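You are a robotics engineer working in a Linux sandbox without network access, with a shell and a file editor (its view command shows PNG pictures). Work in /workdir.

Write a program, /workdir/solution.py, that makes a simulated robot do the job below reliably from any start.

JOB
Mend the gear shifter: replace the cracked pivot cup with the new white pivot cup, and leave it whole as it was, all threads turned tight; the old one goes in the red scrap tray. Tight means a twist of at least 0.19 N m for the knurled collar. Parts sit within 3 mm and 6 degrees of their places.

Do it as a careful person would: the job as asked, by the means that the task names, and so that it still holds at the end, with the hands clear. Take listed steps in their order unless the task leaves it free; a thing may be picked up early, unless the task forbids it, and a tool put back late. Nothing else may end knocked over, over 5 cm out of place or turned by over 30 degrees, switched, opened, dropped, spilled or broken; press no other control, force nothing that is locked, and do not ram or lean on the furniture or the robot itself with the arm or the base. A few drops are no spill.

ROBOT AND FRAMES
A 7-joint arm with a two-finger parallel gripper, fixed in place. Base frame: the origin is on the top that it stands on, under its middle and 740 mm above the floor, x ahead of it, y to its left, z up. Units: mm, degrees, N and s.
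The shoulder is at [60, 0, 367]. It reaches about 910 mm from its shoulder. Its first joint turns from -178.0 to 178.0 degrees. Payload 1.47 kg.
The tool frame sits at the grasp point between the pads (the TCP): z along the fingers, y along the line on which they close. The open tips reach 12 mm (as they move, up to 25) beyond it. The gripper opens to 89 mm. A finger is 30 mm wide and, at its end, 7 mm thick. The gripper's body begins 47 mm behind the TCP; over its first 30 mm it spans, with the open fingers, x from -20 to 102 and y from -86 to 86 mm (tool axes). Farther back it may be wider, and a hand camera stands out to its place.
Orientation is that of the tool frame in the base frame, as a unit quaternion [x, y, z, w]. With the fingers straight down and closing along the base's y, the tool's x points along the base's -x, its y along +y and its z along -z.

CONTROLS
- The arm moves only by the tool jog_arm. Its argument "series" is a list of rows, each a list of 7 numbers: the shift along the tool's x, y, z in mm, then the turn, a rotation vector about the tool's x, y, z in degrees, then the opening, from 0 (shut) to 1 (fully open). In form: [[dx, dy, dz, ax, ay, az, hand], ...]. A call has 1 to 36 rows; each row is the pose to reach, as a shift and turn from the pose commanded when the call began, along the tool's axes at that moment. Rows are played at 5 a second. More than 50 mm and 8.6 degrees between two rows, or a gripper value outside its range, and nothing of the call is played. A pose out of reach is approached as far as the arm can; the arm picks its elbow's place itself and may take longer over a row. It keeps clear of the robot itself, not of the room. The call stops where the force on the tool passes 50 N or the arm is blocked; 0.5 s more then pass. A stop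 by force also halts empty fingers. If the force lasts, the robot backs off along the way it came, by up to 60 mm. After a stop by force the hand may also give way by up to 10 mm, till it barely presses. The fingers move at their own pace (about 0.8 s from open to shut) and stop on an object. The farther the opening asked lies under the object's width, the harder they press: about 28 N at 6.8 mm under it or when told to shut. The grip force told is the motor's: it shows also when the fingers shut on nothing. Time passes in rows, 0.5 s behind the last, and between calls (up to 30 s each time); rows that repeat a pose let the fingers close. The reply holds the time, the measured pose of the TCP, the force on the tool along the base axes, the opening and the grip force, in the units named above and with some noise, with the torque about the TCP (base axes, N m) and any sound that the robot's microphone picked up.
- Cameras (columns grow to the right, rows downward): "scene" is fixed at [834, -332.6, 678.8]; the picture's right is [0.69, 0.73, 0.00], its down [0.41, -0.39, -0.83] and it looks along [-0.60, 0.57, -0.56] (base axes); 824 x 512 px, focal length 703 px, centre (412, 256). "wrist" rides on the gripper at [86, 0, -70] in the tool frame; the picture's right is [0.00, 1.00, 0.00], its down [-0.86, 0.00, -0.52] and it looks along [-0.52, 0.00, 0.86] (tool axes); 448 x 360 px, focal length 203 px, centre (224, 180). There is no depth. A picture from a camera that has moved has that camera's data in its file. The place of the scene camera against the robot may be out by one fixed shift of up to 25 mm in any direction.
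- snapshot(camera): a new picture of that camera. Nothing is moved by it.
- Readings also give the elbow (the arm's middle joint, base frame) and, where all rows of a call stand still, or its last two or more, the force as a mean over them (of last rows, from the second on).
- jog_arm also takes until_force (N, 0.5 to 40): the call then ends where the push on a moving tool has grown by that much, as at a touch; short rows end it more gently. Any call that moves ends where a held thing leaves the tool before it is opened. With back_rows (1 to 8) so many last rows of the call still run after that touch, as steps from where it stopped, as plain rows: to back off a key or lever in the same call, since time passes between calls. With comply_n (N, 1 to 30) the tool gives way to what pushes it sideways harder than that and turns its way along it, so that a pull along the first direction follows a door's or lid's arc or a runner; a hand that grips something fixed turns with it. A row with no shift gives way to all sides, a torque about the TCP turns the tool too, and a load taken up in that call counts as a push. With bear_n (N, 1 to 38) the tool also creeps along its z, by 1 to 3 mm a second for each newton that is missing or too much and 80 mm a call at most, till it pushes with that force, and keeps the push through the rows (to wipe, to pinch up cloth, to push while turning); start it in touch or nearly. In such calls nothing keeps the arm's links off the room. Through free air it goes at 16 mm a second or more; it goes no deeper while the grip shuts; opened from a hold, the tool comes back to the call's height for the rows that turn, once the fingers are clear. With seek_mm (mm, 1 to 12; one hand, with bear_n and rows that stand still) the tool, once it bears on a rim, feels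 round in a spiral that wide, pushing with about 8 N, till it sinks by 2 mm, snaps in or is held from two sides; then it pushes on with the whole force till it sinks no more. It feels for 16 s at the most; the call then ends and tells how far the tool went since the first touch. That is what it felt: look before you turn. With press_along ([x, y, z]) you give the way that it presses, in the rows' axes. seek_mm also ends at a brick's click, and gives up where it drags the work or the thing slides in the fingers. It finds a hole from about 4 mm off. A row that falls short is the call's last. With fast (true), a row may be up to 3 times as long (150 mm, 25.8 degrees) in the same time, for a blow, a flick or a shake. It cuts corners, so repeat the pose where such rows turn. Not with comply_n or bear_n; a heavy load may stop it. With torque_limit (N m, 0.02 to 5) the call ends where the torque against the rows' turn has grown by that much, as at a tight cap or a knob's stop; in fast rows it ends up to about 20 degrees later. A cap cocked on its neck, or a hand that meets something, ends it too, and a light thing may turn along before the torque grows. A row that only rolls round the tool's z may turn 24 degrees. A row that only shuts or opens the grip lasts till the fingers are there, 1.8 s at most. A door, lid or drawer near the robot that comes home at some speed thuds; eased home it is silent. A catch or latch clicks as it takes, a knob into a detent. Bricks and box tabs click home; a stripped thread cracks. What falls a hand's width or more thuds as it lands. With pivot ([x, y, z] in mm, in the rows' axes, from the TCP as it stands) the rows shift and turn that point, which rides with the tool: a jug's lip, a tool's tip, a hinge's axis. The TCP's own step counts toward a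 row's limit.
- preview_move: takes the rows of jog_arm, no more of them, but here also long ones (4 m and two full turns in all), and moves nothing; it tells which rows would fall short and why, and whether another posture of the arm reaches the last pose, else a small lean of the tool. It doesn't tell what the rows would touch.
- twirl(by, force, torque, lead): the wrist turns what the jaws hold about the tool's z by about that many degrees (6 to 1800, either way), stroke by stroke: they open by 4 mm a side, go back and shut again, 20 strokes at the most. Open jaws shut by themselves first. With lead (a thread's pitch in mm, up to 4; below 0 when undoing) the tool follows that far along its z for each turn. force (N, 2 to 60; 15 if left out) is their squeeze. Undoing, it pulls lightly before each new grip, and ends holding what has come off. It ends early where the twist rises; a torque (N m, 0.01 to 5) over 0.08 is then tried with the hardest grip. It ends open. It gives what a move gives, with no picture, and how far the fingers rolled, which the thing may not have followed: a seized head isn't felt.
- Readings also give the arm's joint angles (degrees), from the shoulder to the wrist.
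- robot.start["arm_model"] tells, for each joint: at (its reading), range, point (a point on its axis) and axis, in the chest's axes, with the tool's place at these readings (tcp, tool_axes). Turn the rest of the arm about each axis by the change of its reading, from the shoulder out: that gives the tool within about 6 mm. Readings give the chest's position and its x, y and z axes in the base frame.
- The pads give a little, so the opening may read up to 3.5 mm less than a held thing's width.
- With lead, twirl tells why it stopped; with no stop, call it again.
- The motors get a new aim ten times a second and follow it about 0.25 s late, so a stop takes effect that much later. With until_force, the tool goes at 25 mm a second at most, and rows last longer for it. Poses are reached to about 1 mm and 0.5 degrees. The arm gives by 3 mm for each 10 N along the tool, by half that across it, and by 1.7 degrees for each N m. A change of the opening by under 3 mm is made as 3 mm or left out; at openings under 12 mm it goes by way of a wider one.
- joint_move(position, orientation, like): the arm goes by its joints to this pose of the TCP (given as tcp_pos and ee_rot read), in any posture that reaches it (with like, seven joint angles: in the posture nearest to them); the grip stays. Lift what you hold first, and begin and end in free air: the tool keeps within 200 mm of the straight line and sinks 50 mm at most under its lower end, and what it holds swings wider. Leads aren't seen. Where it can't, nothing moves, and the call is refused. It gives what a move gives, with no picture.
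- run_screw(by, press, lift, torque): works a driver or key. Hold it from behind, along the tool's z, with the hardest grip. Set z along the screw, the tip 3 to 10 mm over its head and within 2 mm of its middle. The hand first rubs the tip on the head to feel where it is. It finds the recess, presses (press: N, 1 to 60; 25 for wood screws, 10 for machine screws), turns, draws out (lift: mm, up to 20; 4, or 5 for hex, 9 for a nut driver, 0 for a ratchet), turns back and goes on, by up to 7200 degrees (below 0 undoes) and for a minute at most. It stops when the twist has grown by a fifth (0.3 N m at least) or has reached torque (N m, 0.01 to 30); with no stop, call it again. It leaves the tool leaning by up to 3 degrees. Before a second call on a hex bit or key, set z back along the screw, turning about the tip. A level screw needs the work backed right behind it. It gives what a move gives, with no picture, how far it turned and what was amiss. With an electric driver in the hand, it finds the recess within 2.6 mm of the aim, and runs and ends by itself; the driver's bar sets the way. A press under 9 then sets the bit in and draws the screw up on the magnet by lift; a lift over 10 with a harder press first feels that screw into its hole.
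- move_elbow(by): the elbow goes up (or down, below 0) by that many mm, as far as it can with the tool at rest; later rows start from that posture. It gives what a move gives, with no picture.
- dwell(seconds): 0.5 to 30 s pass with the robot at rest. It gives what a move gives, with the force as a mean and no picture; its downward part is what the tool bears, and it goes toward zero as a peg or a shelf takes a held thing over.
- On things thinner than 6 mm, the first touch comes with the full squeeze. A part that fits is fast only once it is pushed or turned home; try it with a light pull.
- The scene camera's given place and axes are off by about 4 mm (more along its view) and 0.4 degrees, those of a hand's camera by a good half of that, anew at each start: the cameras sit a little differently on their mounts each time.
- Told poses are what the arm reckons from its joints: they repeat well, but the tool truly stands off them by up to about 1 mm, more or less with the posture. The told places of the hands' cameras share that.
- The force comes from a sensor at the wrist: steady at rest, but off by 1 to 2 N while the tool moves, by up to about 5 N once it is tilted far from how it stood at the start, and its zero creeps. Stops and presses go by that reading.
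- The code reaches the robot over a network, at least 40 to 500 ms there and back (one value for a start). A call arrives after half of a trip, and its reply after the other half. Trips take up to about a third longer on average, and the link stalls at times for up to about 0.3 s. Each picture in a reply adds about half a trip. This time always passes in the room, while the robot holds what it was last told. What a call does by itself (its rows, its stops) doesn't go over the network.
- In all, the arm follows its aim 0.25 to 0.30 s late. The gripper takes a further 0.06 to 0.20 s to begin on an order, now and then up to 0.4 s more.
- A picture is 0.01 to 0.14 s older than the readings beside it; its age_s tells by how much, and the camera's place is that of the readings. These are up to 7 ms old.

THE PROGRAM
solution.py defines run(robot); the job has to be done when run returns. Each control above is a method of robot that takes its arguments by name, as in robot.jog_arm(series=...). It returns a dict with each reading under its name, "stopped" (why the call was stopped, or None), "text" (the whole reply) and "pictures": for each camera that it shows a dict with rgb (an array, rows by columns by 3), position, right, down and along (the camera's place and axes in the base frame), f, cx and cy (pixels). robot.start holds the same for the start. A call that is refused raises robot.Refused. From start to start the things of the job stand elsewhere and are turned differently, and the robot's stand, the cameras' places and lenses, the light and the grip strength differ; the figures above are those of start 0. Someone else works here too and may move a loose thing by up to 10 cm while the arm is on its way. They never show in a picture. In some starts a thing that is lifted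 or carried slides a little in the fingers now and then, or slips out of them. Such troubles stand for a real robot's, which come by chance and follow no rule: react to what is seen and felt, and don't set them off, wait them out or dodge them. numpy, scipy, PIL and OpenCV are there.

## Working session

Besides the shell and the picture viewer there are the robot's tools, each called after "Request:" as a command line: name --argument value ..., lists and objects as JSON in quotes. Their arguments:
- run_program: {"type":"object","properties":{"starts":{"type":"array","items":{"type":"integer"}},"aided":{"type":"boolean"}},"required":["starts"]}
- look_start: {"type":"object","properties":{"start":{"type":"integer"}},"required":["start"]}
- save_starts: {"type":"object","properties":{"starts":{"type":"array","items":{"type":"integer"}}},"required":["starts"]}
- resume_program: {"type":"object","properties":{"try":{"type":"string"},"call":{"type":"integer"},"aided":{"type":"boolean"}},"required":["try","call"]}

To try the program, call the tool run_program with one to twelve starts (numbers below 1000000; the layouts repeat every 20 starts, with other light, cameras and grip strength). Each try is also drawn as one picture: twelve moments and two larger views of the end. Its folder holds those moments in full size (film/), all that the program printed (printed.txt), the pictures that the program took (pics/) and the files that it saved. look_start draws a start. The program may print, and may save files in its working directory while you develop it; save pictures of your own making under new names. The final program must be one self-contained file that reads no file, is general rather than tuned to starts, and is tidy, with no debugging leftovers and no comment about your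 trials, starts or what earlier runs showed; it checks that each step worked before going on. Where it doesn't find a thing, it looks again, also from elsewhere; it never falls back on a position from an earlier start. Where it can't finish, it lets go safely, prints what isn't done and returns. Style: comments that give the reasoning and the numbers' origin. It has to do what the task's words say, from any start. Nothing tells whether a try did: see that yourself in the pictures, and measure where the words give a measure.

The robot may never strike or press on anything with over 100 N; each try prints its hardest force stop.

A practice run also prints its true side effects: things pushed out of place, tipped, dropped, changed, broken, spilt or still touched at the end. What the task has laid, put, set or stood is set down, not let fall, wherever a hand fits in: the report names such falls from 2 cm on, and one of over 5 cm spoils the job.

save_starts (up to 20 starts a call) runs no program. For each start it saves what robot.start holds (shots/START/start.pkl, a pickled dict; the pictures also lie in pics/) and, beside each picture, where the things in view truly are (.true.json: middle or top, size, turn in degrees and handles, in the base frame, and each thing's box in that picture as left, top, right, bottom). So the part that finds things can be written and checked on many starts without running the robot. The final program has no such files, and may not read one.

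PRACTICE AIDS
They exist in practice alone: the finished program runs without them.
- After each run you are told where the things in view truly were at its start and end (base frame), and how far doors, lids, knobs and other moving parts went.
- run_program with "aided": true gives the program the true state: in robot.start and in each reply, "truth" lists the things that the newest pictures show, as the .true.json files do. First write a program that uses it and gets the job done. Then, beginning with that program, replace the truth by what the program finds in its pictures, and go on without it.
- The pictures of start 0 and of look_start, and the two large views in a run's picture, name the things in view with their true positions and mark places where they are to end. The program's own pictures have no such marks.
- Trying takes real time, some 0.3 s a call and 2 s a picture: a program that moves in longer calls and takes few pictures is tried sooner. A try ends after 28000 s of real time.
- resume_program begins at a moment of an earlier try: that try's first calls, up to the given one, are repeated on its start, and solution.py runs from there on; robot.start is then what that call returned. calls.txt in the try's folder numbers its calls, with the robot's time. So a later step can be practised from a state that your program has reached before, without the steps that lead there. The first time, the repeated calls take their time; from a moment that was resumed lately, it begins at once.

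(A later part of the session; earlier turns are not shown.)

```bash
cd /workdir/dev && cat p3_vision.py
```

```text
# ----------------------------------------------------------------------------------- the things
# A shape is a list of convex pieces (colour, points). Each thing has its origin under the middle
# of its foot and z along its axis. The sizes were measured by fitting these shapes to pictures.

STEEP = 0.9               # up to this cosine (26 degrees) a part counts as standing


def lathe(colour, *profile):
    """A round piece from (height, radius) pairs; a single pair gives a face or a hole."""
    angles = np.linspace(0, 2 * np.pi, 32, endpoint=False)
    return colour, np.vstack([np.c_[r * np.cos(angles), r * np.sin(angles), np.full(32, z)] for z, r in profile])


def block(colour, half_x, half_y, bottom, top):
    return colour, box_skin((-half_x, -half_y, bottom), (half_x, half_y, top), 50)


def tilted(tilts, spacing):
    return [about_z(yaw) @ turn([tilt, 0, 0]) for tilt in tilts for yaw in range(0, 360, spacing)]


class Thing:
    """Something to be seen and kept clear of. Its pose is None while it is unknown."""

    def __init__(self, name, colour, shape, symmetry=None, solids=None):
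        self.name, self.colour, self.shape = name, colour, shape
        self.symmetry = symmetry                # turn after which it looks the same; None if round
        self.points = np.vstack([points for _, points in shape])
        self.height = self.points[:, 2].max()
        self.radius = np.abs(self.points[:, :2]).max(axis=0).mean()
        if solids is None and symmetry:
            solids = [box([0, 0, self.height / 2], self.points.max(axis=0) * [1, 1, 0.5])]
        self.solids = solids or [cylinder([0, 0, 0], UP, self.radius, self.height)]
        self.pose = None
        self.mark = self                        # what is looked for to find it

    def found_at(self, pose):
        self.pose = pose

    def centre(self, pose=None):
        return (pose or self.pose).apply([0, 0, self.height / 2])

    def top(self):
        return self.pose.apply(self.points)[:, 2].max()

    def attitudes(self):
        """Some of the ways in which it may be turned, close enough together for a fit to start."""
        if self.symmetry:
            return [about_z(yaw) for yaw in range(0, self.symmetry, 30)]
        return [np.eye(3)] + tilted((90,), 120)

    def resting(self, place, axes):
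        """Its pose when it rests on that place, turned like that."""
        lowest = (self.points @ axes[2]).min()
        return Pose(place - at_height(axes[:, 2] * self.height / 2, lowest), axes)

    def __call__(self, points):
        return distance_to(self.solids, self.pose.local(points))


class Part(Thing):
    """A round piece of the shifter. Built in, its foot is at the height `seat` and its lowest
    `sunk` mm are hidden. The pads take it `pinch` above its foot, where it is `width` wide."""
    sag = 0                                     # extra room under it, for sliding in the fingers

    def __init__(self, name, colour, shape, seat, pinch, width, sunk=0, solids=None):
        super().__init__(name, colour, shape, solids=solids)
        self.seat, self.pinch, self.width, self.sunk = seat, pinch, width, sunk
        self.opening = width + 21

    def built_in(self):
        """What shows of it in the shifter."""
        shape = [(colour, np.maximum(points, [-np.inf, -np.inf, self.sunk]))
                 for colour, points in self.shape if points[:, 2].max() > self.sunk]
        return Thing(self.name, self.colour, shape)


class Lever(Part):
    """The lever, with the blue seat ring that rides loose on it and by which it is found."""
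    sag = 20

    def __init__(self):
        solids = [cylinder([0, 0, 0], UP, 6, 128.5), cylinder([0, 0, 36], UP, 15, 33)]
        super().__init__("lever", "blue", lever_shape(), seat=37.5, pinch=85, width=12, sunk=57, solids=solids)
        self.mark = Thing("seat ring", "blue", [lathe("blue", (0, 14.7), (12, 14.7))])

    def found_at(self, pose):
        """Lying, it is known by its ring alone, and pinched clear of wherever that has slid to."""
        self.pose, self.shape, self.pinch = pose, lever_shape(), 85
        if pose.axis[2] < STEEP:
            ring = pose.local(self.mark.pose.apply(self.mark.points))
            foot, top = ring[:, 2].min(), ring[:, 2].max()
            self.shape, self.pinch = [("blue", ring)], top + 19 if top < 108 else (62 + foot) / 2


def lever_shape(slide=0):
    """Stem, ball, shaft, the ring `slide` above the ball, more shaft, and the threaded end."""
    foot, top = 57 + slide, 69 + slide
    bare = [lathe("dark", (57, 5.9), (foot, 5.9))] if slide else []
    return [lathe("dark", (0, 5), (36, 5)), lathe(None, (36, 5), (41, 11), (47, 12.5), (53, 11), (57, 6)), *bare,
            lathe("blue", (foot, 14.7), (top, 14.7)), lathe("blue", (top, 14.7)),
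            lathe("dark", (top, 5.9), (113, 5.9)), lathe(None, (113, 5), (128.5, 5))]


def boot_shape(z=0):
    return [lathe("dark", (z, 28.1), (z + 15, 28.1), (z + 34.8, 15.9), (z + 42, 10.5))]


def cup_shape(colour):
    return [lathe(colour, (0, 14.7), (2, 15.1), (29, 15.1)),
            lathe(colour, (29, 15.1)), lathe(None, (29, 13.1)), lathe(colour, (0, 14.7)), lathe(None, (0, 10.2))]


COLLAR_SHAPE = [lathe("brass", (0, 24.8), (36, 24.8)),
                lathe("brass", (36, 24.4)), lathe(None, (36, 8.7)), lathe("brass", (0, 24.4)), lathe(None, (0, 20.8))]

HOUSING_SHAPE = [block("red", 95, 65, 0, 9.5), block("not red", 70.4, 48.5, 55.7, 55.7)]
HOUSING_SOLIDS = [box([0, 0, 8], [95, 65, 8]), box([0, 0, 32], [71, 49, 32]), cylinder([0, 0, 0], UP, 19, 85)]
HOLDER_SHAPE = [block("pale", 35, 35, 0, 40), block("pale", 35, 35, 40, 40), lathe(None, (40, 6.2))]
TRAY_SHAPE = [("red", np.vstack([block("red", 68, 52, 0, 0)[1], block("red", 74, 55, 30, 30)[1]]))]
TRAY_SOLIDS = [box(np.multiply(centre, [side, side, 1]), half) for side in (1, -1)
               for centre, half in (([71, 0, 15], [3, 55, 15]), ([0, 53, 15], [74, 2, 15]))]

# The leaflet is a sheet that leans back on a foot plate, propped by two ribs.
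SHEET = Pose([0, -21, 133], turn([60.6, 0, 0]))
LEAFLET_SHAPE = [block("pale", 210, 96, 0, 4), ("pale", SHEET.apply(block("pale", 210, 152, 0, 0)[1]))]
LEAFLET_SOLIDS = [box([0, 0, 2], [210, 96, 2]), box(SHEET.origin, [211, 153, 3], SHEET.axes),
                  box([0, 25, 95], [130, 107, 27], turn([107, 0, 0]))]

# The robot's own deck, foot, column and mast.
DECK = box([2, 38, 85], [130, 182, 17])
FOOT = lathe(None, (0, 105), (70, 105))
STAND_SOLIDS = [DECK, cylinder([0, 0, 0], UP, 105, 70), cylinder([60, 0, 100], UP, 65, 330),
                cylinder([-75, 165, 100], UP, 45, 800)]
STAND_SHAPE = [(None, box_skin((-130, -146, 68), (134, 230, 102), 50)), FOOT,
               (None, box_skin((0, -60, 100), (120, 60, 430), 50)),
               (None, box_skin((-105, 135, 100), (-45, 195, 700), 50))]


# ---------------------------------------------------------------------------------------- sight

def sample(image, pixels):
    """The image between its pixels; pixel i covers the coordinates i to i + 1."""
    grid = np.atleast_2d((pixels - 0.5).astype(np.float32).view(np.complex64)[..., 0])
    values = cv2.remap(image, grid.real.copy(), grid.imag.copy(), cv2.INTER_LINEAR)
    return values.reshape(pixels.shape[:-1] + image.shape[2:])


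def outward_normals(polygon):
    return unit((np.roll(polygon, -1, axis=0) - polygon)[:, ::-1] * [1, -1])


class View:
    """A picture of the hand camera. `free` is 1 where nothing known blocks the sight."""

    def __init__(self, picture, hand, mount, opening):
        self.hand, self.camera = hand, hand @ mount
        self.f, self.middle = picture["f"], np.array([picture["cx"], picture["cy"]])
        self.rgb = cv2.GaussianBlur(np.asarray(picture["rgb"], np.float32), (0, 0), 0.6)
        self.free = np.ones(self.rgb.shape[:2], np.float32)
        self.free[int(0.9 * len(self.free)):] = 0                       # the gripper's body
        boxes = [box_skin(low, high) for low, high in hand_boxes(opening)[:7]]
        links = [np.vstack([boxes[i + 1], boxes[i][boxes[i][:, 2] < -15] * [1, 1.1, 1]]) for i in (1, 4)]
        self.hide([hand.apply(points) for points in boxes + links])
        self.colours = {}

    def classify(self, table_rgb):
        """Rate each pixel for each colour. Ratios to the table's grey cancel cast and exposure;
        each ramp spans the gap between the values measured on that material and on the others."""
        red, green, blue = np.moveaxis(np.log((self.rgb / table_rgb + 0.06) / 1.06), -1, 0)
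        light, rosy, yellow = (red + green + blue) / 3, red - green, green - blue
        warm = cv2.GaussianBlur(red - blue, (0, 0), 0.8)
        maps = {"red": ramp(rosy - yellow, 0.15, 0.45) * ramp(rosy, 0.2, 0.4),
                "brass": ramp(yellow, 0.2, 0.42) * ramp(rosy - 0.45 * yellow, 0.08, 0.0),
                "brown": ramp(yellow, 0.2, 0.35) * ramp(rosy - 0.45 * yellow, -0.04, 0.05),
                "blue": ramp(yellow, -0.2, -0.45),
                "dark": ramp(light, -0.8, -1.3) * ramp(np.abs(warm), 0.6, 0.35),
                "pale": (np.maximum(ramp(warm, 0.03, 0.08), ramp(light, 0.25, 0.45))
                         * ramp(warm, 0.42, 0.3) * ramp(light, -1.4, -0.9)),
                "table": (ramp(np.abs(warm), 0.08, 0.04) * ramp(light, -1.1, -0.8) * ramp(light, 0.4, 0.25)
                          * ramp(ndimage.gaussian_gradient_magnitude(light, 1.2), 0.04, 0.02))}
        maps["not red"] = 1 - maps["red"]
        self.colours = {name: values.astype(np.float32) for name, values in maps.items()}

    def project(self, points):
        local = self.camera.local(points)
        return self.middle + self.f * local[..., :2] / np.maximum(local[..., 2:], 1)

    def hull(self, points):
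        """Those of the points that span their outline, and their pixels."""
        ahead = np.flatnonzero(self.camera.local(points)[:, 2] > 10)
        if len(ahead) < 3:
            return ahead[:0], np.zeros((0, 2))
        pixels = self.project(points[ahead])
        corners = cv2.convexHull(pixels.astype(np.float32), returnPoints=False)[:, 0]
        return ahead[corners], pixels[corners]

    def hide(self, clouds):
        clear = np.ones_like(self.free)
        for points in clouds:
            corners, pixels = self.hull(points)
            if len(corners):
                cv2.fillConvexPoly(clear, pixels.astype(np.int32), 0)
        self.free = self.free * cv2.erode(clear, np.ones((5, 5)))

    def past(self, things, bounds=None):
        """This view without what those things cover, nor what lies beyond the table's bounds."""
        view = copy.copy(self)
        view.hide([thing.pose.apply(points) for thing in things for _, points in thing.shape])
        if bounds:
            pixels = np.dstack(np.indices(self.free.shape)[::-1]) + 0.5 - self.middle
            rays = np.dstack([pixels, np.full(self.free.shape, self.f)]) @ self.camera.axes.T
            ground = self.camera.origin + rays * self.camera.origin[2] / np.maximum(-rays[..., 2:], 1e-3)
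            view.free = view.free * (bounds(ground) > 0)
        return view

    def pieces(self, thing, pose):
        """(colour, corners, their pixels) of each piece, the farthest along the axis first."""
        level = pose.local(self.camera.origin)[2]
        found = []
        for colour, points in sorted(thing.shape, key=lambda piece: -abs(level - piece[1][:, 2].mean())):
            corners, pixels = self.hull(pose.apply(points))
            if len(corners) > 2:
                found.append((colour, points[corners], pixels))
        return found

    def overlap(self, thing, pose):
        """Shares of the thing's picture that show its colour and that can be seen, and the same
        for a band round it. It is drawn into a small window, so its size costs no time."""
        pieces = self.pieces(thing, pose)
        if not pieces:
            return np.zeros(4)
        pixels = np.clip(np.vstack([p for _, _, p in pieces]), -100, 2 * self.middle + 100)
        scale = 48 / max(np.ptp(pixels, axis=0).max(), 1)
        shift = 32 - scale * (pixels.min(axis=0) + pixels.max(axis=0)) / 2
        warp = np.c_[scale * np.eye(2), shift + scale / 2 - 0.5]

        def window(image):
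            return cv2.warpAffine(image, warp, (64, 64))

        def drawn(colours):
            mask = np.zeros((128, 128), np.uint8)
            for colour, _, polygon in pieces:
                corners = (32 * (polygon * scale + shift) - 8).astype(np.int32)
                cv2.fillConvexPoly(mask, corners, 255 * (colour in colours), shift=4)
            return cv2.resize(mask, (64, 64), interpolation=cv2.INTER_AREA) / np.float32(255)

        def shares(mask, colour):
            seen = mask * free
            return np.array([(seen * window(self.colours[colour])).sum(), seen.sum()]) / (mask.sum() + 1)

        free = window(self.free)
        colours = {colour for colour, _, _ in pieces}
        whole = drawn(colours)
        inside = [shares(drawn({colour}), colour) for colour in colours - {None}] or [np.zeros(2)]
        return np.r_[np.mean(inside, axis=0), shares(cv2.dilate(whole, np.ones((13, 13))) - whole, thing.colour)]

    def outline(self, thing, pose):
        """Points of the thing (in its own axes) on its visible edges, and the edges' normals."""
        pieces = self.pieces(thing, pose)
        found = [np.zeros((0, 5))]
        for i, (_, corners, polygon) in enumerate(pieces):
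            run = np.r_[0, np.cumsum(np.linalg.norm(np.roll(polygon, -1, axis=0) - polygon, axis=1))]
            stops = np.linspace(0, run[-1], int(np.clip(run[-1] / 2, 8, 160)), endpoint=False)
            part, side = np.modf(np.interp(stops, run, np.arange(len(run))))
            side = side.astype(int) % len(corners)
            points = corners[side] + part[:, None] * (np.roll(corners, -1, axis=0) - corners)[side]
            pixels = self.project(pose.apply(points))
            seen = sample(self.free, pixels) > 0.99
            for _, _, cover in pieces[i + 1:]:
                normals = outward_normals(cover)
                seen &= (pixels @ normals.T - (cover * normals).sum(axis=1)).max(axis=1) > 0.3
            found.append(np.c_[points, outward_normals(polygon)[side]][seen])
        return np.hsplit(np.vstack(found), [3])

    def edges(self, thing, pose, reach):
        """For each outline point, the clearest step in colour within about `reach` pixels."""
        points, normals = self.outline(thing, pose)
        if not len(points):
            return points, normals, np.zeros((0, 2)), np.zeros(0)
        offsets = np.arange(-2.5 * reach - 1, 2.5 * reach + 1.1, 0.25)
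        lines = self.project(pose.apply(points))[:, None] + offsets[:, None] * normals[:, None]
        along = (normals[:, ::-1] * [1, -1])[:, None]
        profile = np.mean([sample(self.rgb, lines + k * along) for k in (-1, 0, 1)], axis=0)
        slope = 4 * np.sqrt((ndimage.gaussian_filter1d(profile, 2, axis=1, order=1) ** 2).mean(axis=-1))
        peak = slope == ndimage.maximum_filter1d(slope, 3, axis=1)
        best = np.argmax(peak * slope / (slope + 10) * np.exp(-0.5 * (offsets / reach) ** 2), axis=1)
        rows = np.arange(len(points))
        strength = slope[rows, best] ** 2
        return points, normals, lines[rows, best], strength / (strength + 4 ** 2)   # grain gives 1 to 2


# How far a fit may change a pose: spreads of the shifts along, and turns about, x, y and z.
SLIDING = np.array([30, 30, 0, 0, 0, 0.0])
RISING = np.array([0, 0, 30, 0, 0, 0.0])
TURNING = np.array([0, 0, 0, 0, 0, 20.0])
TIPPING = np.array([0, 0, 0, 20, 20, 0.0])
ANYHOW = SLIDING + RISING + TURNING + TIPPING
FROM_AFAR = (6, 4, 3, 2, 1, 1)      # pixels within which edges are sought, round by round


def nudged(thing, pose, step):
    return pose.turned(turn(step[3:]), thing.centre(pose)).shifted(step[:3])


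def match(thing, pose, views):
    """Near 1 if the thing's colours fill its outline and end there; near 0 if not, or unseen."""
    shares = np.array([view.overlap(thing, pose) for view in views])
    inside, seen, around, seen_around = shares.sum(axis=0)
    return inside / (seen + 0.1) * ramp(shares[:, 1].max(), 0.05, 0.3) - (around + 0.05) / (seen_around + 0.1)


def fit_colours(thing, pose, views, freedom):
    """The pose nearby that matches best."""
    steps = np.diag([0.4 * thing.radius] * 3 + [15] * 3)[freedom > 0]
    simplex = np.vstack([np.zeros(len(steps)), np.eye(len(steps))])
    best = minimize(lambda x: -match(thing, nudged(thing, pose, x @ steps), views), simplex[0], method="Nelder-Mead",
                    options={"initial_simplex": simplex, "xatol": 0.04, "fatol": 0.01, "maxfev": 35 * len(steps)})
    return nudged(thing, pose, best.x @ steps)


def edge_misses(pose, views, edges):
    """By how many pixels each outline point misses its edge."""
    return np.concatenate([((view.project(pose.apply(points)) - pixels) * normals).sum(axis=1)
                           for view, (points, normals, pixels, _) in zip(views, edges)])


def fit_outline(thing, views, posed, count, reaches=(3, 2, 1, 1)):
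    """Choose `count` numbers, each expected within about 1 of 0, so that the outline at
    posed(numbers) lies on edges. Returns the pose and the share of its outline that does."""
    numbers = np.zeros(count)
    for reach in reaches:
        pose = posed(numbers)
        edges = [view.edges(thing, pose, reach) for view in views]
        weights = np.concatenate([edge[3] for edge in edges])
        for _ in range(4):
            misses = edge_misses(posed(numbers), views, edges)
            slopes = np.array([edge_misses(posed(numbers + 1e-3 * e), views, edges) - misses for e in np.eye(count)])
            weighted = 1e3 * slopes * weights / (1 + (misses / (0.4 * reach)) ** 2)   # stray edges count little
            numbers -= np.linalg.solve(1e3 * weighted @ slopes.T + np.eye(count), weighted @ misses + numbers)
    pose = posed(numbers)
    return pose, (weights * (np.abs(edge_misses(pose, views, edges)) < 1)).sum() / (len(weights) + 5)


def fit_edges(thing, pose, views, freedom, **options):
    steps = np.diag(freedom)[freedom > 0]
    return fit_outline(thing, views, lambda x: nudged(thing, pose, x @ steps), len(steps), **options)


class Grid:
    """A square of level points, for maps seen from above."""

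    def __init__(self, middle, half, spacing):
        ticks = np.arange(-half, half + 1, spacing)
        self.spacing = spacing
        self.points = np.stack(np.meshgrid(ticks + middle[0], ticks + middle[1], [0.0]), -1)[:, :, 0]

    def gather(self, views, colour, height=0.0):
        """In how many views each point shows that colour, and in how many it can be seen."""
        shown = seen = 0
        for view in views:
            pixels = view.project(self.points + height * UP)
            free = sample(view.free, pixels)
            shown, seen = shown + free * sample(view.colours[colour], pixels), seen + free
        return shown, seen

    def blobs(self, views, colour, height, radius):
        """High where a patch of that colour and size stands out from what is round it."""
        maps = self.gather(views, colour, height)

        def share(width):
            shown, seen = (cv2.GaussianBlur(m, (0, 0), width / self.spacing) for m in maps)
            return shown / (seen + 0.3)
        return np.maximum(share(0.6 * radius) - share(1.8 * radius), 0)

    def peaks(self, values, count):
        rows, columns = np.nonzero((values == ndimage.maximum_filter(values, 7)) & (values > 0.02))
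        best = np.argsort(-values[rows, columns])[:count]
        return self.points[rows[best], columns[best]]


def rated(thing, pose, views, freedom, **options):
    """The pose after a fit to the edges, and how well colours and edges then agree (0 to 1)."""
    pose, share = fit_edges(thing, pose, views, freedom, **options)
    return pose, 0.4 * match(thing, pose, views) + 0.6 * share


def best_fit(thing, guesses, views, freedom):
    """Refine the four most promising guesses; returns the best pose and its rating. Colours draw a
    guess in from farther off, but a good guess is safer with the edges alone."""
    results = []
    for guess in sorted(guesses, key=lambda pose: -match(thing, pose, views))[:4]:
        spins = not thing.symmetry and abs(guess.axis[2]) > 0.999
        free = freedom * (TURNING == 0) if spins else freedom
        results += [rated(thing, pose, views, free) for pose in (guess, fit_colours(thing, guess, views, free))]
    return max(results, key=lambda result: result[1], default=(None, 0))


def fit_any_way(part, centre, views, doubt):
    """The pose and rating of a part with its middle about there, in whatever attitude. Only its
    holes tell its ends apart, so the edges decide, less the doubt(pose) that there is about it."""
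    guesses = [Pose(centre - axes[:, 2] * part.height / 2, axes)
               for axes in tilted((0, 180), 360) + tilted((45, 90, 130), 45)]
    pose, _ = max((fit_edges(part, guess, views, ANYHOW, reaches=FROM_AFAR) for guess in guesses),
                  key=lambda fit: fit[1] + 0.02 * fit[0].axis[2] - doubt(fit[0]))
    return settled(part, pose, views)


def fit_lever(ring, views):
    """The same for the lever, given the middle of its ring. If it lies, the ring may have slid."""
    def through_ring(axes, slide):
        return Pose(ring - (63 + slide) * axes[:, 2], axes)

    def swing(axes, slide):
        return fit_outline(levers[slide], views, lambda x: through_ring(axes @ turn([*20 * x, 0]), slide), 2)

    def slides(axes):
        return list(levers) if axes[2, 2] < 0.6 else [0]

    levers = {slide: Thing("lever", "blue", lever_shape(slide)) for slide in range(0, 41, 4)}
    attitudes = [np.eye(3)] + tilted((8, 16, 30), 30) + tilted((45, 60, 75, 87), 6)
    attitudes.sort(key=lambda axes: -max(match(levers[s], through_ring(axes, s), views) for s in slides(axes)[::4]))
    pose, _, slide = max(((*swing(axes, slide), slide) for axes in attitudes[:16] for slide in slides(axes)),
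                         key=lambda fit: fit[1])
    pose, rating = settled(levers[slide], pose, views)
    return pose, rating + 0.1 * (pose.axis[2] < STEEP)      # lying, it mirrors the lamps and rates lower


def settled(part, pose, views):
    """A part most likely stands straight, and on the table: more freedom has to earn a better fit.
    A sliver fits almost anywhere, so the full rating takes more than one whole view of it."""
    results = [(0.0, *rated(part, pose, views, ANYHOW))]
    if abs(pose.axis[2]) > 0.99:
        straight = pose.turned(turn_between(pose.axis, np.sign(pose.axis[2]) * UP), part.centre(pose))
        on_table = part.resting(at_height(straight.origin, 0), straight.axes)
        results += [(0.03, *rated(part, straight, views, SLIDING + RISING)), (0.06, *rated(part, on_table, views, SLIDING))]
    _, pose, rating = max(results, key=lambda result: result[0] + result[2])
    return pose, rating * min(sum(view.overlap(part, pose)[1] for view in views) / 1.2, 1)


def find_table(views, grid):
    """Which points of the grid make up the largest even grey area."""
    shown, seen = grid.gather(views, "table")
    labels, _ = ndimage.label(ndimage.binary_opening(shown > 0.5 * seen + 0.2, iterations=2))
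    return labels == 1 + np.argmax(np.bincount(labels.ravel(), minlength=2)[1:])


def fence(points, axes, margin=0):
    """An obstacle: all that is outside the level rectangle with these axes round the points."""
    low, high = (points @ axes).min(axis=0) - margin, (points @ axes).max(axis=0) + margin
    return lambda p: np.minimum(p @ axes - low, high - p @ axes)[..., :2].min(axis=-1)


def calibrate(shifter, views, mount):
    """Fit the camera's mount and the shifter's pose together. Seen from several sides, an error
    of the mount goes round with the hand while the shifter stays, which tells the two apart."""
    start, fitted = shifter.pose, [mount]

    def posed(x):
        fitted[0] = mount @ Pose(3 * x[:3], turn(0.3 * x[3:6]))
        for view in views:
            view.camera = view.hand @ fitted[0]
        return nudged(shifter, start, np.r_[10 * x[6:8], 0, 0, 0, 5 * x[8]])
    shifter.pose, share = fit_outline(shifter, views, posed, 9, reaches=(8, 5, 3, 2, 1, 1))
    return fitted[0], share
```

```bash
cd /workdir/dev && cat p4_place.py
```

```text
# -------------------------------------------------------------------------------- the workplace

SURVEY_HEIGHT = 480       # the hand is far above everything here, and the arm still reaches 590 out
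SURE = 0.47               # fits of a thing that is there rate 0.55 to 0.9, those of other things below 0.4
LIKELY = 0.25             # worth a closer look


def price(gaps):
    """What the gaps along a way cost. 35 mm is ample; 10 mm is worth a long detour."""
    if min(gaps) <= 2:
        return np.inf
    prices = 200 / np.minimum(gaps, 35) - 200 / 35
    return prices.max() + prices.mean()


def roomiest(options, tightness):
    """Of (cost, option) pairs, the cheapest once the price of its tightness is added."""
    best, lowest = None, np.inf
    for cost, option in sorted(options, key=lambda pair: pair[0]):
        if cost >= lowest:
            break
        cost += tightness(option)
        if cost < lowest:
            best, lowest = option, cost
    if best is None:
        raise NoRoom("the hand has no room there")
    return best


class Workplace:
    """What is known of the room, and how the hand gets about in it and looks at it."""

    def __init__(self, robot):
        self.robot, self.arm, self.kinematics = robot, Arm(robot), Kinematics(robot.start)
        picture = robot.start["pictures"]["wrist"]
        axes = Rotation.from_matrix(np.c_[picture["right"], picture["down"], picture["along"]]).as_matrix()
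        self.mount = self.told_mount = self.arm.pose.inverse() @ Pose(picture["position"], axes)

        self.stand = Thing("robot's stand", None, STAND_SHAPE, solids=STAND_SOLIDS)
        self.stand.pose = Pose([0, 0, 0])
        self.housing = Thing("shifter", "red", HOUSING_SHAPE, 180, HOUSING_SOLIDS)
        self.leaflet = Thing("leaflet", "pale", LEAFLET_SHAPE, 360, LEAFLET_SOLIDS)
        self.tray = Thing("scrap tray", "red", TRAY_SHAPE, 180, TRAY_SOLIDS)
        self.holder = Thing("lever holder", "pale", HOLDER_SHAPE, 90)
        # The pinches keep the palm above the lever's top and the fingertips above the neck.
        # The boot is 57 mm wide, but hollow rubber: off the collar, it gives by 9 mm in the grip.
        self.boot = Part("dust boot", "dark", boot_shape(), seat=100, pinch=6, width=53)
        self.collar = Part("collar", "brass", COLLAR_SHAPE, seat=76, pinch=27, width=50)
        self.lever = Lever()
        self.old_cup = Part("cracked cup", "brown", cup_shape("brown"), seat=66, pinch=25, width=30, sunk=19)
        self.new_cup = Part("white cup", "pale", cup_shape("pale"), seat=66, pinch=25, width=30, sunk=19)
        self.things = [self.stand, self.housing, self.leaflet, self.tray, self.holder,
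                       self.boot, self.collar, self.lever, self.old_cup, self.new_cup]

        self.held = self.grip = None            # the carried part, and its pose in the tool's axes
        self.table_rgb = self.table_points = self.table_axes = self.table_edge = self.bare = None
        self.walls, self.elbow_room = [], None
        self.shunned = []                       # places where putting something down did not go well

    def known(self, but=()):
        return [thing for thing in self.things if thing.pose and thing is not self.held and thing not in but]

    def pile(self, place):
        """The things that stand on or in one another at that place."""
        return [thing for thing in self.known() if flat_distance(thing.pose.origin, place) < 15]

    def seated(self, part):
        return Pose(at_height(self.housing.pose.origin, part.seat))

    def snapped(self, part, pose):
        """Within 2.5 mm and 2.5 degrees, which the job allows, a part is on the axis or in its seat."""
        seat = self.seated(part)
        if flat_distance(part.centre(pose), seat.origin) > 2.5 or pose.axis[2] < np.cos(np.radians(2.5)):
            return pose
        rise = pose.origin[2] - part.seat
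        return seat if -8 < rise < 2.5 else seat.raised(rise)       # it can't be lower than its seat

    def on_shifter(self, part):
        return flat_distance(part.pose.origin, self.housing.pose.origin) < 0.1 and part is not self.held

    # ---- getting about

    def load(self):
        """Points of the held part in the tool's axes, as far down as it may have slid."""
        points = self.held.points[::4]
        return self.grip.apply(np.vstack([points, points - self.held.sag * UP]))

    def tightness(self, poses, but=(), grace=0):
        """The price of the gaps that hand, load and forearm leave at these poses, and of a cramped
        posture; infinite if they meet something or are out of reach."""
        skin = hand_skin(self.held.opening if self.held else self.arm.opening)
        body = skin[skin[:, 2] < -10]
        if self.held:
            skin = np.vstack([skin, self.load()])
        obstacles = self.known(but) + self.walls
        ground = [table_top] + [self.housing] * (self.housing in but)
        cost = price([min(distance_to(obstacles, pose.apply(skin)).min() + grace,
                          distance_to(ground, pose.apply(body)).min()) for pose in poses])
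        obstacles = self.known([self.stand]) + self.walls + [DECK, table_top]   # it minds its column itself
        gaps, leeways = [], []
        for pose in poses[::3]:
            joints = self.kinematics.solve(pose) if cost < np.inf else None
            if joints is None:
                return np.inf
            centres, radii = self.kinematics.forearm(joints)
            gaps.append((distance_to(obstacles, centres) - radii).min())
            leeways.append(self.kinematics.leeway(joints))
        return cost + price(gaps) + price(leeways)

    def overhang(self, poses):
        """The price of an elbow that swings out behind the robot's stand, as it does when the hand
        is near and high. A wall may be close there, and the camera can't tell how close."""
        postures = [self.kinematics.solve(pose) for pose in poses if self.walls and flat_distance(pose.origin, SHOULDER) < 400]
        beyond = [max(ELBOW_RADIUS - self.elbow_room(self.kinematics.elbow(joints)), 0)
                  for joints in postures if joints is not None]
        return max(beyond, default=0) + sum(beyond) / len(poses)

    def choose(self, options, but=(), grace=0):
        """The best of (cost, hand pose) pairs that can be reached from above."""
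        def tightness(pose):
            near = [pose.raised(rise) for rise in (0, 20, 40, 60)]
            above = [overhead(pose, z) for z in np.arange(pose.origin[2] + 90, 400, 30)]
            return self.tightness(near + above, but, grace) + self.overhang(near[::3])
        return roomiest(options, tightness)

    def hover(self, hand, things):
        """That hand pose, raised until fingers and load are well above those things."""
        lowest = hand.apply(self.load() if self.held else hand_skin(0))[:, 2].min()
        return hand.raised(max([thing.top() + 25 - lowest for thing in things] + [60]))

    def level_way(self, target, height, bulge):
        """Poses from over the hand to over the target, bowed sideways; the wrist never passes its end."""
        start, end = overhead(self.arm.aim, height), overhead(target, height)
        chord = end.origin - start.origin
        aside = unit(np.cross(UP, chord if np.linalg.norm(chord) > 30 else start.origin - SHOULDER))
        first = np.r_[self.arm.roll(), yaw_and_lean(start.axes)[1]]
        change = np.r_[roll_of(end), yaw_and_lean(end.axes)[1]] - first
        stations = [start]
        for k in fractions(max((np.linalg.norm(chord) + 2 * abs(bulge)) / 58, np.linalg.norm(change) / 30)):
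            roll, *lean = first + k * change
            place = start.origin + k * chord + bulge * np.sin(np.pi * k) * aside
            stations.append(hand_pose(place, roll) @ Pose([0, 0, 0], turn(lean)))
        return [start] + through(stations)

    def kept_low(self, way, lowest):
        """The same way as low as there is room, so that a load that slips has little height to fall."""
        heights = []
        for pose in way:
            height, allowed = pose.origin[2], self.tightness([pose]) + 2
            floor = max(lowest, height + 25 - table_top(pose.apply(self.load())).min())
            while height > floor and self.tightness([overhead(pose, height - 10)]) < allowed:
                height = max(height - 10, floor)
            heights.append(height)
        heights = ndimage.maximum_filter1d(heights, 3)      # clear between the poses as well
        return [overhead(pose, height) for pose, height in zip(way, heights)]

    def straighten(self):
        """Get out of a contorted posture; the joint move plans its own way, given some room."""
        pose = hand_pose(in_easy_reach(self.arm.aim.origin, 330), 0)
        for _ in range(3):
            if self.arm.set_posture(pose, self.kinematics.solve(pose)):
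                return
            self.arm.line(self.arm.aim.raised(50))

    def steer(self, poses):
        """Follow a way in the posture that was planned. Jogs let the elbow drift, most of all with a
        leaning hand. A joint move undoes that, but swings the tool out unless the drift is small."""
        rows = 20 if all(pose.axis[2] < -0.95 for pose in poses) else 5
        for leg in np.array_split(poses, np.ceil(len(poses) / rows)):
            self.arm.follow(list(leg))
            joints = self.kinematics.solve(self.arm.aim)
            if joints is not None and np.abs(joints - self.arm.joints).max() > 8:
                self.arm.set_posture(self.arm.aim, joints)

    def travel(self, target):
        """Go up, across and down to a pose in free air. Loose things may not be where they were
        last seen, so on any longer way the empty hand keeps above the tallest of them."""
        def climb(pose, first, last):
            return [overhead(pose, first + k * (last - first)) for k in fractions(abs(last - first) / 55)[:-1]]

        def tightness(height_and_bulge):
            poses = self.level_way(target, *height_and_bulge)[::-1]
            return self.tightness(poses) + self.overhang(poses[::2])

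        if self.kinematics.leeway(self.arm.joints) < 0:
            self.straighten()
        start = self.arm.aim
        lowest = max(start.origin[2], target.origin[2])
        if flat_distance(start.origin, target.origin) > 30:
            above_all = self.hover(Pose([0, 0, 0], target.axes), self.known([self.stand, self.leaflet]))
            lowest = max(lowest, above_all.origin[2])
        ways = [((height - lowest + abs(bulge)) / 40, (height, bulge)) for bulge in (0, 100, -100, 200, -200)
                for height in np.arange(lowest, max(lowest, SURVEY_HEIGHT) + 1, 35)]
        way = self.level_way(target, *roomiest(ways, tightness))
        if self.held:
            way = self.kept_low(way, min(start.origin[2], target.origin[2]))
        self.steer(through([start] + climb(start, start.origin[2], way[0].origin[2]) + way[:1] + way))
        if np.linalg.norm(way[-1].origin - target.origin) > 0.1:
            self.arm.follow(through([self.arm.aim] + climb(target, way[-1].origin[2], target.origin[2]) + [target]))

    # ---- looking

    def look(self, at_load=False):
        picture = self.robot.snapshot(camera="wrist")["pictures"]["wrist"]
        view = View(picture, self.arm.pose, self.mount, self.arm.width)
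        if self.held and not at_load:
            view.hide([(self.arm.pose @ self.grip).apply(points) for _, points in self.held.shape])
        view.classify(np.median(view.rgb, axis=(0, 1)) if self.table_rgb is None else self.table_rgb)
        return view

    def panorama(self, place, count=3):
        """Pictures all round from high above a place, or from as near to that as the arm gets."""
        place = in_easy_reach(place, SURVEY_HEIGHT)
        rolls = ((np.arange(count) + 0.5) * 360 / count - 180) * (-1 if self.arm.roll() > 0 else 1)
        self.travel(hand_pose(place, rolls[0]))
        views = [self.look()]
        for roll in rolls[1:]:
            self.arm.line(hand_pose(place, roll))
            views.append(self.look())
        return views

    def close_ups(self, place):
        """Pictures of a place from three sides, from as near as the hand has room."""
        inward = unit(at_height(self.housing.pose.origin - place, 0))
        place = place + (self.held.pinch if self.held else 0) * UP
        views = []
        for roll in (100, 0, -100) if self.arm.roll() > 0 else (-100, 0, 100):
            self.travel(self.choose([(rise / 8 + aside / 8 + abs(more) / 10,
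                                      hand_pose(place + rise * UP + aside * inward, roll + more))
                                     for rise in (110, 160, 240, 360) for aside in (0, 60, 120, 200)
                                     for more in (0, 35, -35)]))
            views.append(self.look())
        return views

    def lookouts(self, first):
        """That place, and then others spread over the table but well away from its walls."""
        places = [first]
        for place in sorted(self.bare, key=lambda p: flat_distance(p, first)):
            if (self.table_edge(place) > 150 and 340 < flat_distance(place, SHOULDER) < 580
                    and min(flat_distance(place, other) for other in places) > 220):
                places.append(place)
        return places

    def look_alikes(self, thing):
        """The leaflet shows pictures of all the parts; the robot is both dark and pale."""
        return [other for other in self.known([thing])
                if other in (self.stand, self.leaflet) or other.colour == thing.colour]

    def sight(self, thing):
        """Take one picture. If the thing is about where it should be, update its pose and say so."""
        views = [self.look().past(self.look_alikes(thing))]
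        if self.on_shifter(thing):
            seated = self.seated(thing)
            pose, rating = best_fit(thing.built_in(), [seated, seated.raised(8)], views, RISING)
            pose = self.snapped(thing, pose)
        else:
            pose, rating = best_fit(thing, [thing.pose], views, SLIDING + TURNING * (thing is not self.lever))
        if rating > SURE:
            thing.pose = pose
        return rating > SURE

    def slippage(self):
        """How far the held part is seen to have slid down in the fingers."""
        pose = self.arm.pose @ self.grip
        seen, rating = best_fit(self.held, [pose.raised(-k) for k in range(0, 41, 5)], [self.look(at_load=True)], RISING)
        return pose.origin[2] - seen.origin[2] if rating > SURE else 0.0

    def recognise(self, thing, views, grid, attitudes, levels=(0,), freedom=SLIDING + TURNING):
        """The likeliest pose of the thing over that grid, resting at one of these heights."""
        guesses = [thing.pose] if thing.pose else []
        for level in levels:
            for axes in attitudes:
                height = thing.centre(thing.resting(level * UP, axes))[2]
                peaks = grid.peaks(grid.blobs(views, thing.colour, height, thing.radius), 6)
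                guesses += [thing.resting(peak + level * UP, axes) for peak in peaks if self.table_edge(peak) > -30]
        return best_fit(thing, guesses, views, freedom)

    def measure(self, thing, views, place):
        """How a thing stands, leans or lies near that place, and the rating. A part may also have
        fallen onto something, or into the shifter's socket, where its colour stands out least."""
        def doubt(pose):
            """From above, a cone on its head looks just like one that floats the right way up."""
            return 0.12 * ramp(distance_to(self.known([thing]) + [table_top], pose.apply(mark.points)).min(), 4, 12)

        grid, mark = Grid(place, 140, 4), thing.mark
        if not isinstance(thing, Part):
            return self.recognise(thing, views, grid, thing.attitudes())
        pose, _ = self.recognise(mark, [view.past([], self.table_edge) for view in views], grid,
                                 mark.attitudes(), (0, 35, 70, 100), SLIDING + RISING)
        centres = [mark.centre(pose) if pose else place]
        if centres[0][2] > 30:
            centres.append(at_height(centres[0], 20))
        if flat_distance(place, self.housing.pose.origin) < 140:
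            centres.append(at_height(self.housing.pose.origin, 95))
        pose, rating = max((fit_any_way(mark, centre, views, doubt) for centre in centres),
                           key=lambda fit: fit[1] - doubt(fit[0]))
        if thing is self.lever:
            mark.pose = pose
            pose, rating = fit_lever(mark.centre(), views)
        return self.snapped(thing, pose), rating

    def inspect(self, thing, place):
        """Measure a thing from close by, and again if it turns out to be off to one side."""
        for _ in range(3):
            views = [view.past(self.look_alikes(thing)) for view in self.close_ups(place)]
            pose, rating = self.measure(thing, views, place)
            if rating < LIKELY or np.linalg.norm(thing.centre(pose) - place) < 40:
                break
            place = thing.centre(pose)
        if rating > SURE:
            thing.found_at(pose)
        return rating > SURE

    def search(self, thing, last=None):
        """Find a thing that has fallen or been moved: first where it last was, then all over."""
        last, mark = thing.centre() if last is None else last, thing.mark
        if self.inspect(thing, last):
            return
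        for place in self.lookouts(last):
            views = [view.past(self.look_alikes(thing), self.table_edge) for view in self.panorama(place)]
            pose, rating = self.recognise(mark, views, Grid(place, 500, 5), mark.attitudes(), (0, 60))
            if rating > LIKELY and self.inspect(thing, mark.centre(pose)):
                return
        raise Failed(f"the {thing.name} is nowhere to be seen")

    def review(self):
        """Look whether somebody has moved any of the loose things, perhaps into the hand's way."""
        views = self.panorama(self.housing.pose.origin, 6)
        for thing in self.known([self.stand, self.housing, self.leaflet]):
            if not self.on_shifter(thing):
                pose, rating = self.recognise(thing, [view.past(self.look_alikes(thing)) for view in views],
                                              Grid(thing.centre(), 140, 5), [thing.pose.axes])
                if rating > SURE and flat_distance(pose.origin, thing.pose.origin) > 20:
                    thing.pose = pose

    # ---- the first look round

    def map_table(self, views):
        """The table's edge, and the places on it that are bare for 45 mm all round."""
        grid = Grid(views[0].hand.origin, 800, 5)
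        table = find_table([view.past([self.stand]) for view in views], grid)
        self.bare = grid.points[::4, ::4][grid.spacing * ndimage.distance_transform_edt(table)[::4, ::4] > 45]
        self.table_points = np.vstack([grid.points[table], FOOT[1]])
        self.table_axes = about_z(cv2.minAreaRect(self.table_points[:, :2].astype(np.float32))[2])
        self.table_edge = fence(self.table_points, self.table_axes)

    def refit_mount(self, shifter, views):
        """The told place of the camera is some mm out. True if the shifter's outline then fits."""
        mount, share = calibrate(shifter, [view.past([self.stand]) for view in views], self.told_mount)
        if share < 0.55:                                # 0.7 to 0.9 on the real shifter
            return False
        self.mount = mount
        return True

    def spot_shifter(self, shifter, views):
        """It shows as a dark knob above a red plate. The bare table round it gives the grey."""
        views = [view.past([self.stand]) for view in views]
        grid = Grid(views[0].hand.origin, 600, 5)
        places = grid.peaks(np.sqrt(grid.blobs(views, "dark", 120, 28) * grid.blobs(views, "red", 5, 110)), 4)
        guesses = [shifter.resting(place, axes) for place in places for axes in shifter.attitudes()]
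        shifter.pose, rating = best_fit(shifter, guesses, views, SLIDING + TURNING)
        if rating < 0.35 or not self.refit_mount(shifter, views):
            return False
        ring = shifter.pose.apply(lathe(None, (0, 135), (0, 150))[1])
        samples = [sample(view.rgb, view.project(ring))[sample(view.free, view.project(ring)) > 0.99] for view in views]
        self.table_rgb = np.median(np.vstack(samples), axis=0)
        return True

    def update(self, views):
        for view in views:
            view.camera = view.hand @ self.mount
            view.classify(self.table_rgb)

    def find_shifter(self, shifter):
        self.arm.line(overhead(self.arm.aim, SURVEY_HEIGHT))
        views = self.panorama(self.arm.aim.origin)
        self.map_table(views)
        if not (self.spot_shifter(shifter, views)
                or any(self.spot_shifter(shifter, self.panorama(place, 6)) for place in self.lookouts(self.arm.aim.origin))):
            raise Failed("the shifter is nowhere to be seen")

    def find(self, thing, views):
        """Find a thing in these pictures, or else in more of them, which are added to the list.
        From this far, only the place of a small part can be told, not which way up it is."""
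        middle = self.housing.pose.origin
        attitudes = thing.attitudes() if thing.symmetry else [np.eye(3)]
        for place in self.lookouts(middle):
            if place is not middle:
                views += self.panorama(place)
            pose, rating = self.recognise(thing, [view.past(self.known(), self.table_edge) for view in views],
                                          Grid(middle, 800, 5), attitudes)
            if rating > SURE:
                thing.pose = pose
                return True
        return False

    def survey(self):
        """Find everything, and measure the shifter's axis to within half a millimetre."""
        for thing in self.things[1:]:
            thing.pose = None
        shifter = Thing("shifter", "red", HOUSING_SHAPE + boot_shape(self.boot.seat), 180)
        self.find_shifter(shifter)
        outward = heading(bearing(shifter.pose.origin - SHOULDER))      # farther out, the deck hides less
        views = self.panorama(SHOULDER + max(flat_distance(shifter.pose.origin, SHOULDER), 400) * outward, 6)
        if not self.spot_shifter(shifter, views):
            raise Failed("the shifter is not where it first seemed to be")
        self.housing.pose = shifter.pose
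        self.update(views)
        self.map_table(views)
        if not self.find(self.leaflet, views):
            raise Failed("the leaflet, which the arm must keep clear of, is nowhere to be seen")
        # A wall may stand at any side of the table but the one from which the leaflet is read.
        # By touch, it is at least 12 mm beyond the end of the table's even grey.
        reader = self.leaflet.pose.apply([0, -1000, 0])
        self.walls = [fence(np.vstack([self.table_points, reader]), self.table_axes, 12)]
        self.elbow_room = fence(np.vstack([self.table_points, reader, self.stand.points]), self.table_axes, 12)

        close = []
        for roll, height in ((135, 215), (45, 190), (-45, 215), (-135, 190)):
            move = self.arm.line if close else self.travel
            move(hand_pose(at_height(shifter.pose.origin, height), roll))
            close.append(self.look())
        if not self.refit_mount(shifter, close):
            raise Failed("the shifter does not look as it should")
        self.housing.pose = shifter.pose
        for part in (self.old_cup, self.lever, self.collar, self.boot):
            part.pose = self.seated(part)
        self.update(views)
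        for thing in (self.tray, self.holder, self.new_cup):
            if not self.find(thing, views) and thing is not self.holder:
                raise Failed(f"the {thing.name} is nowhere to be seen")
```

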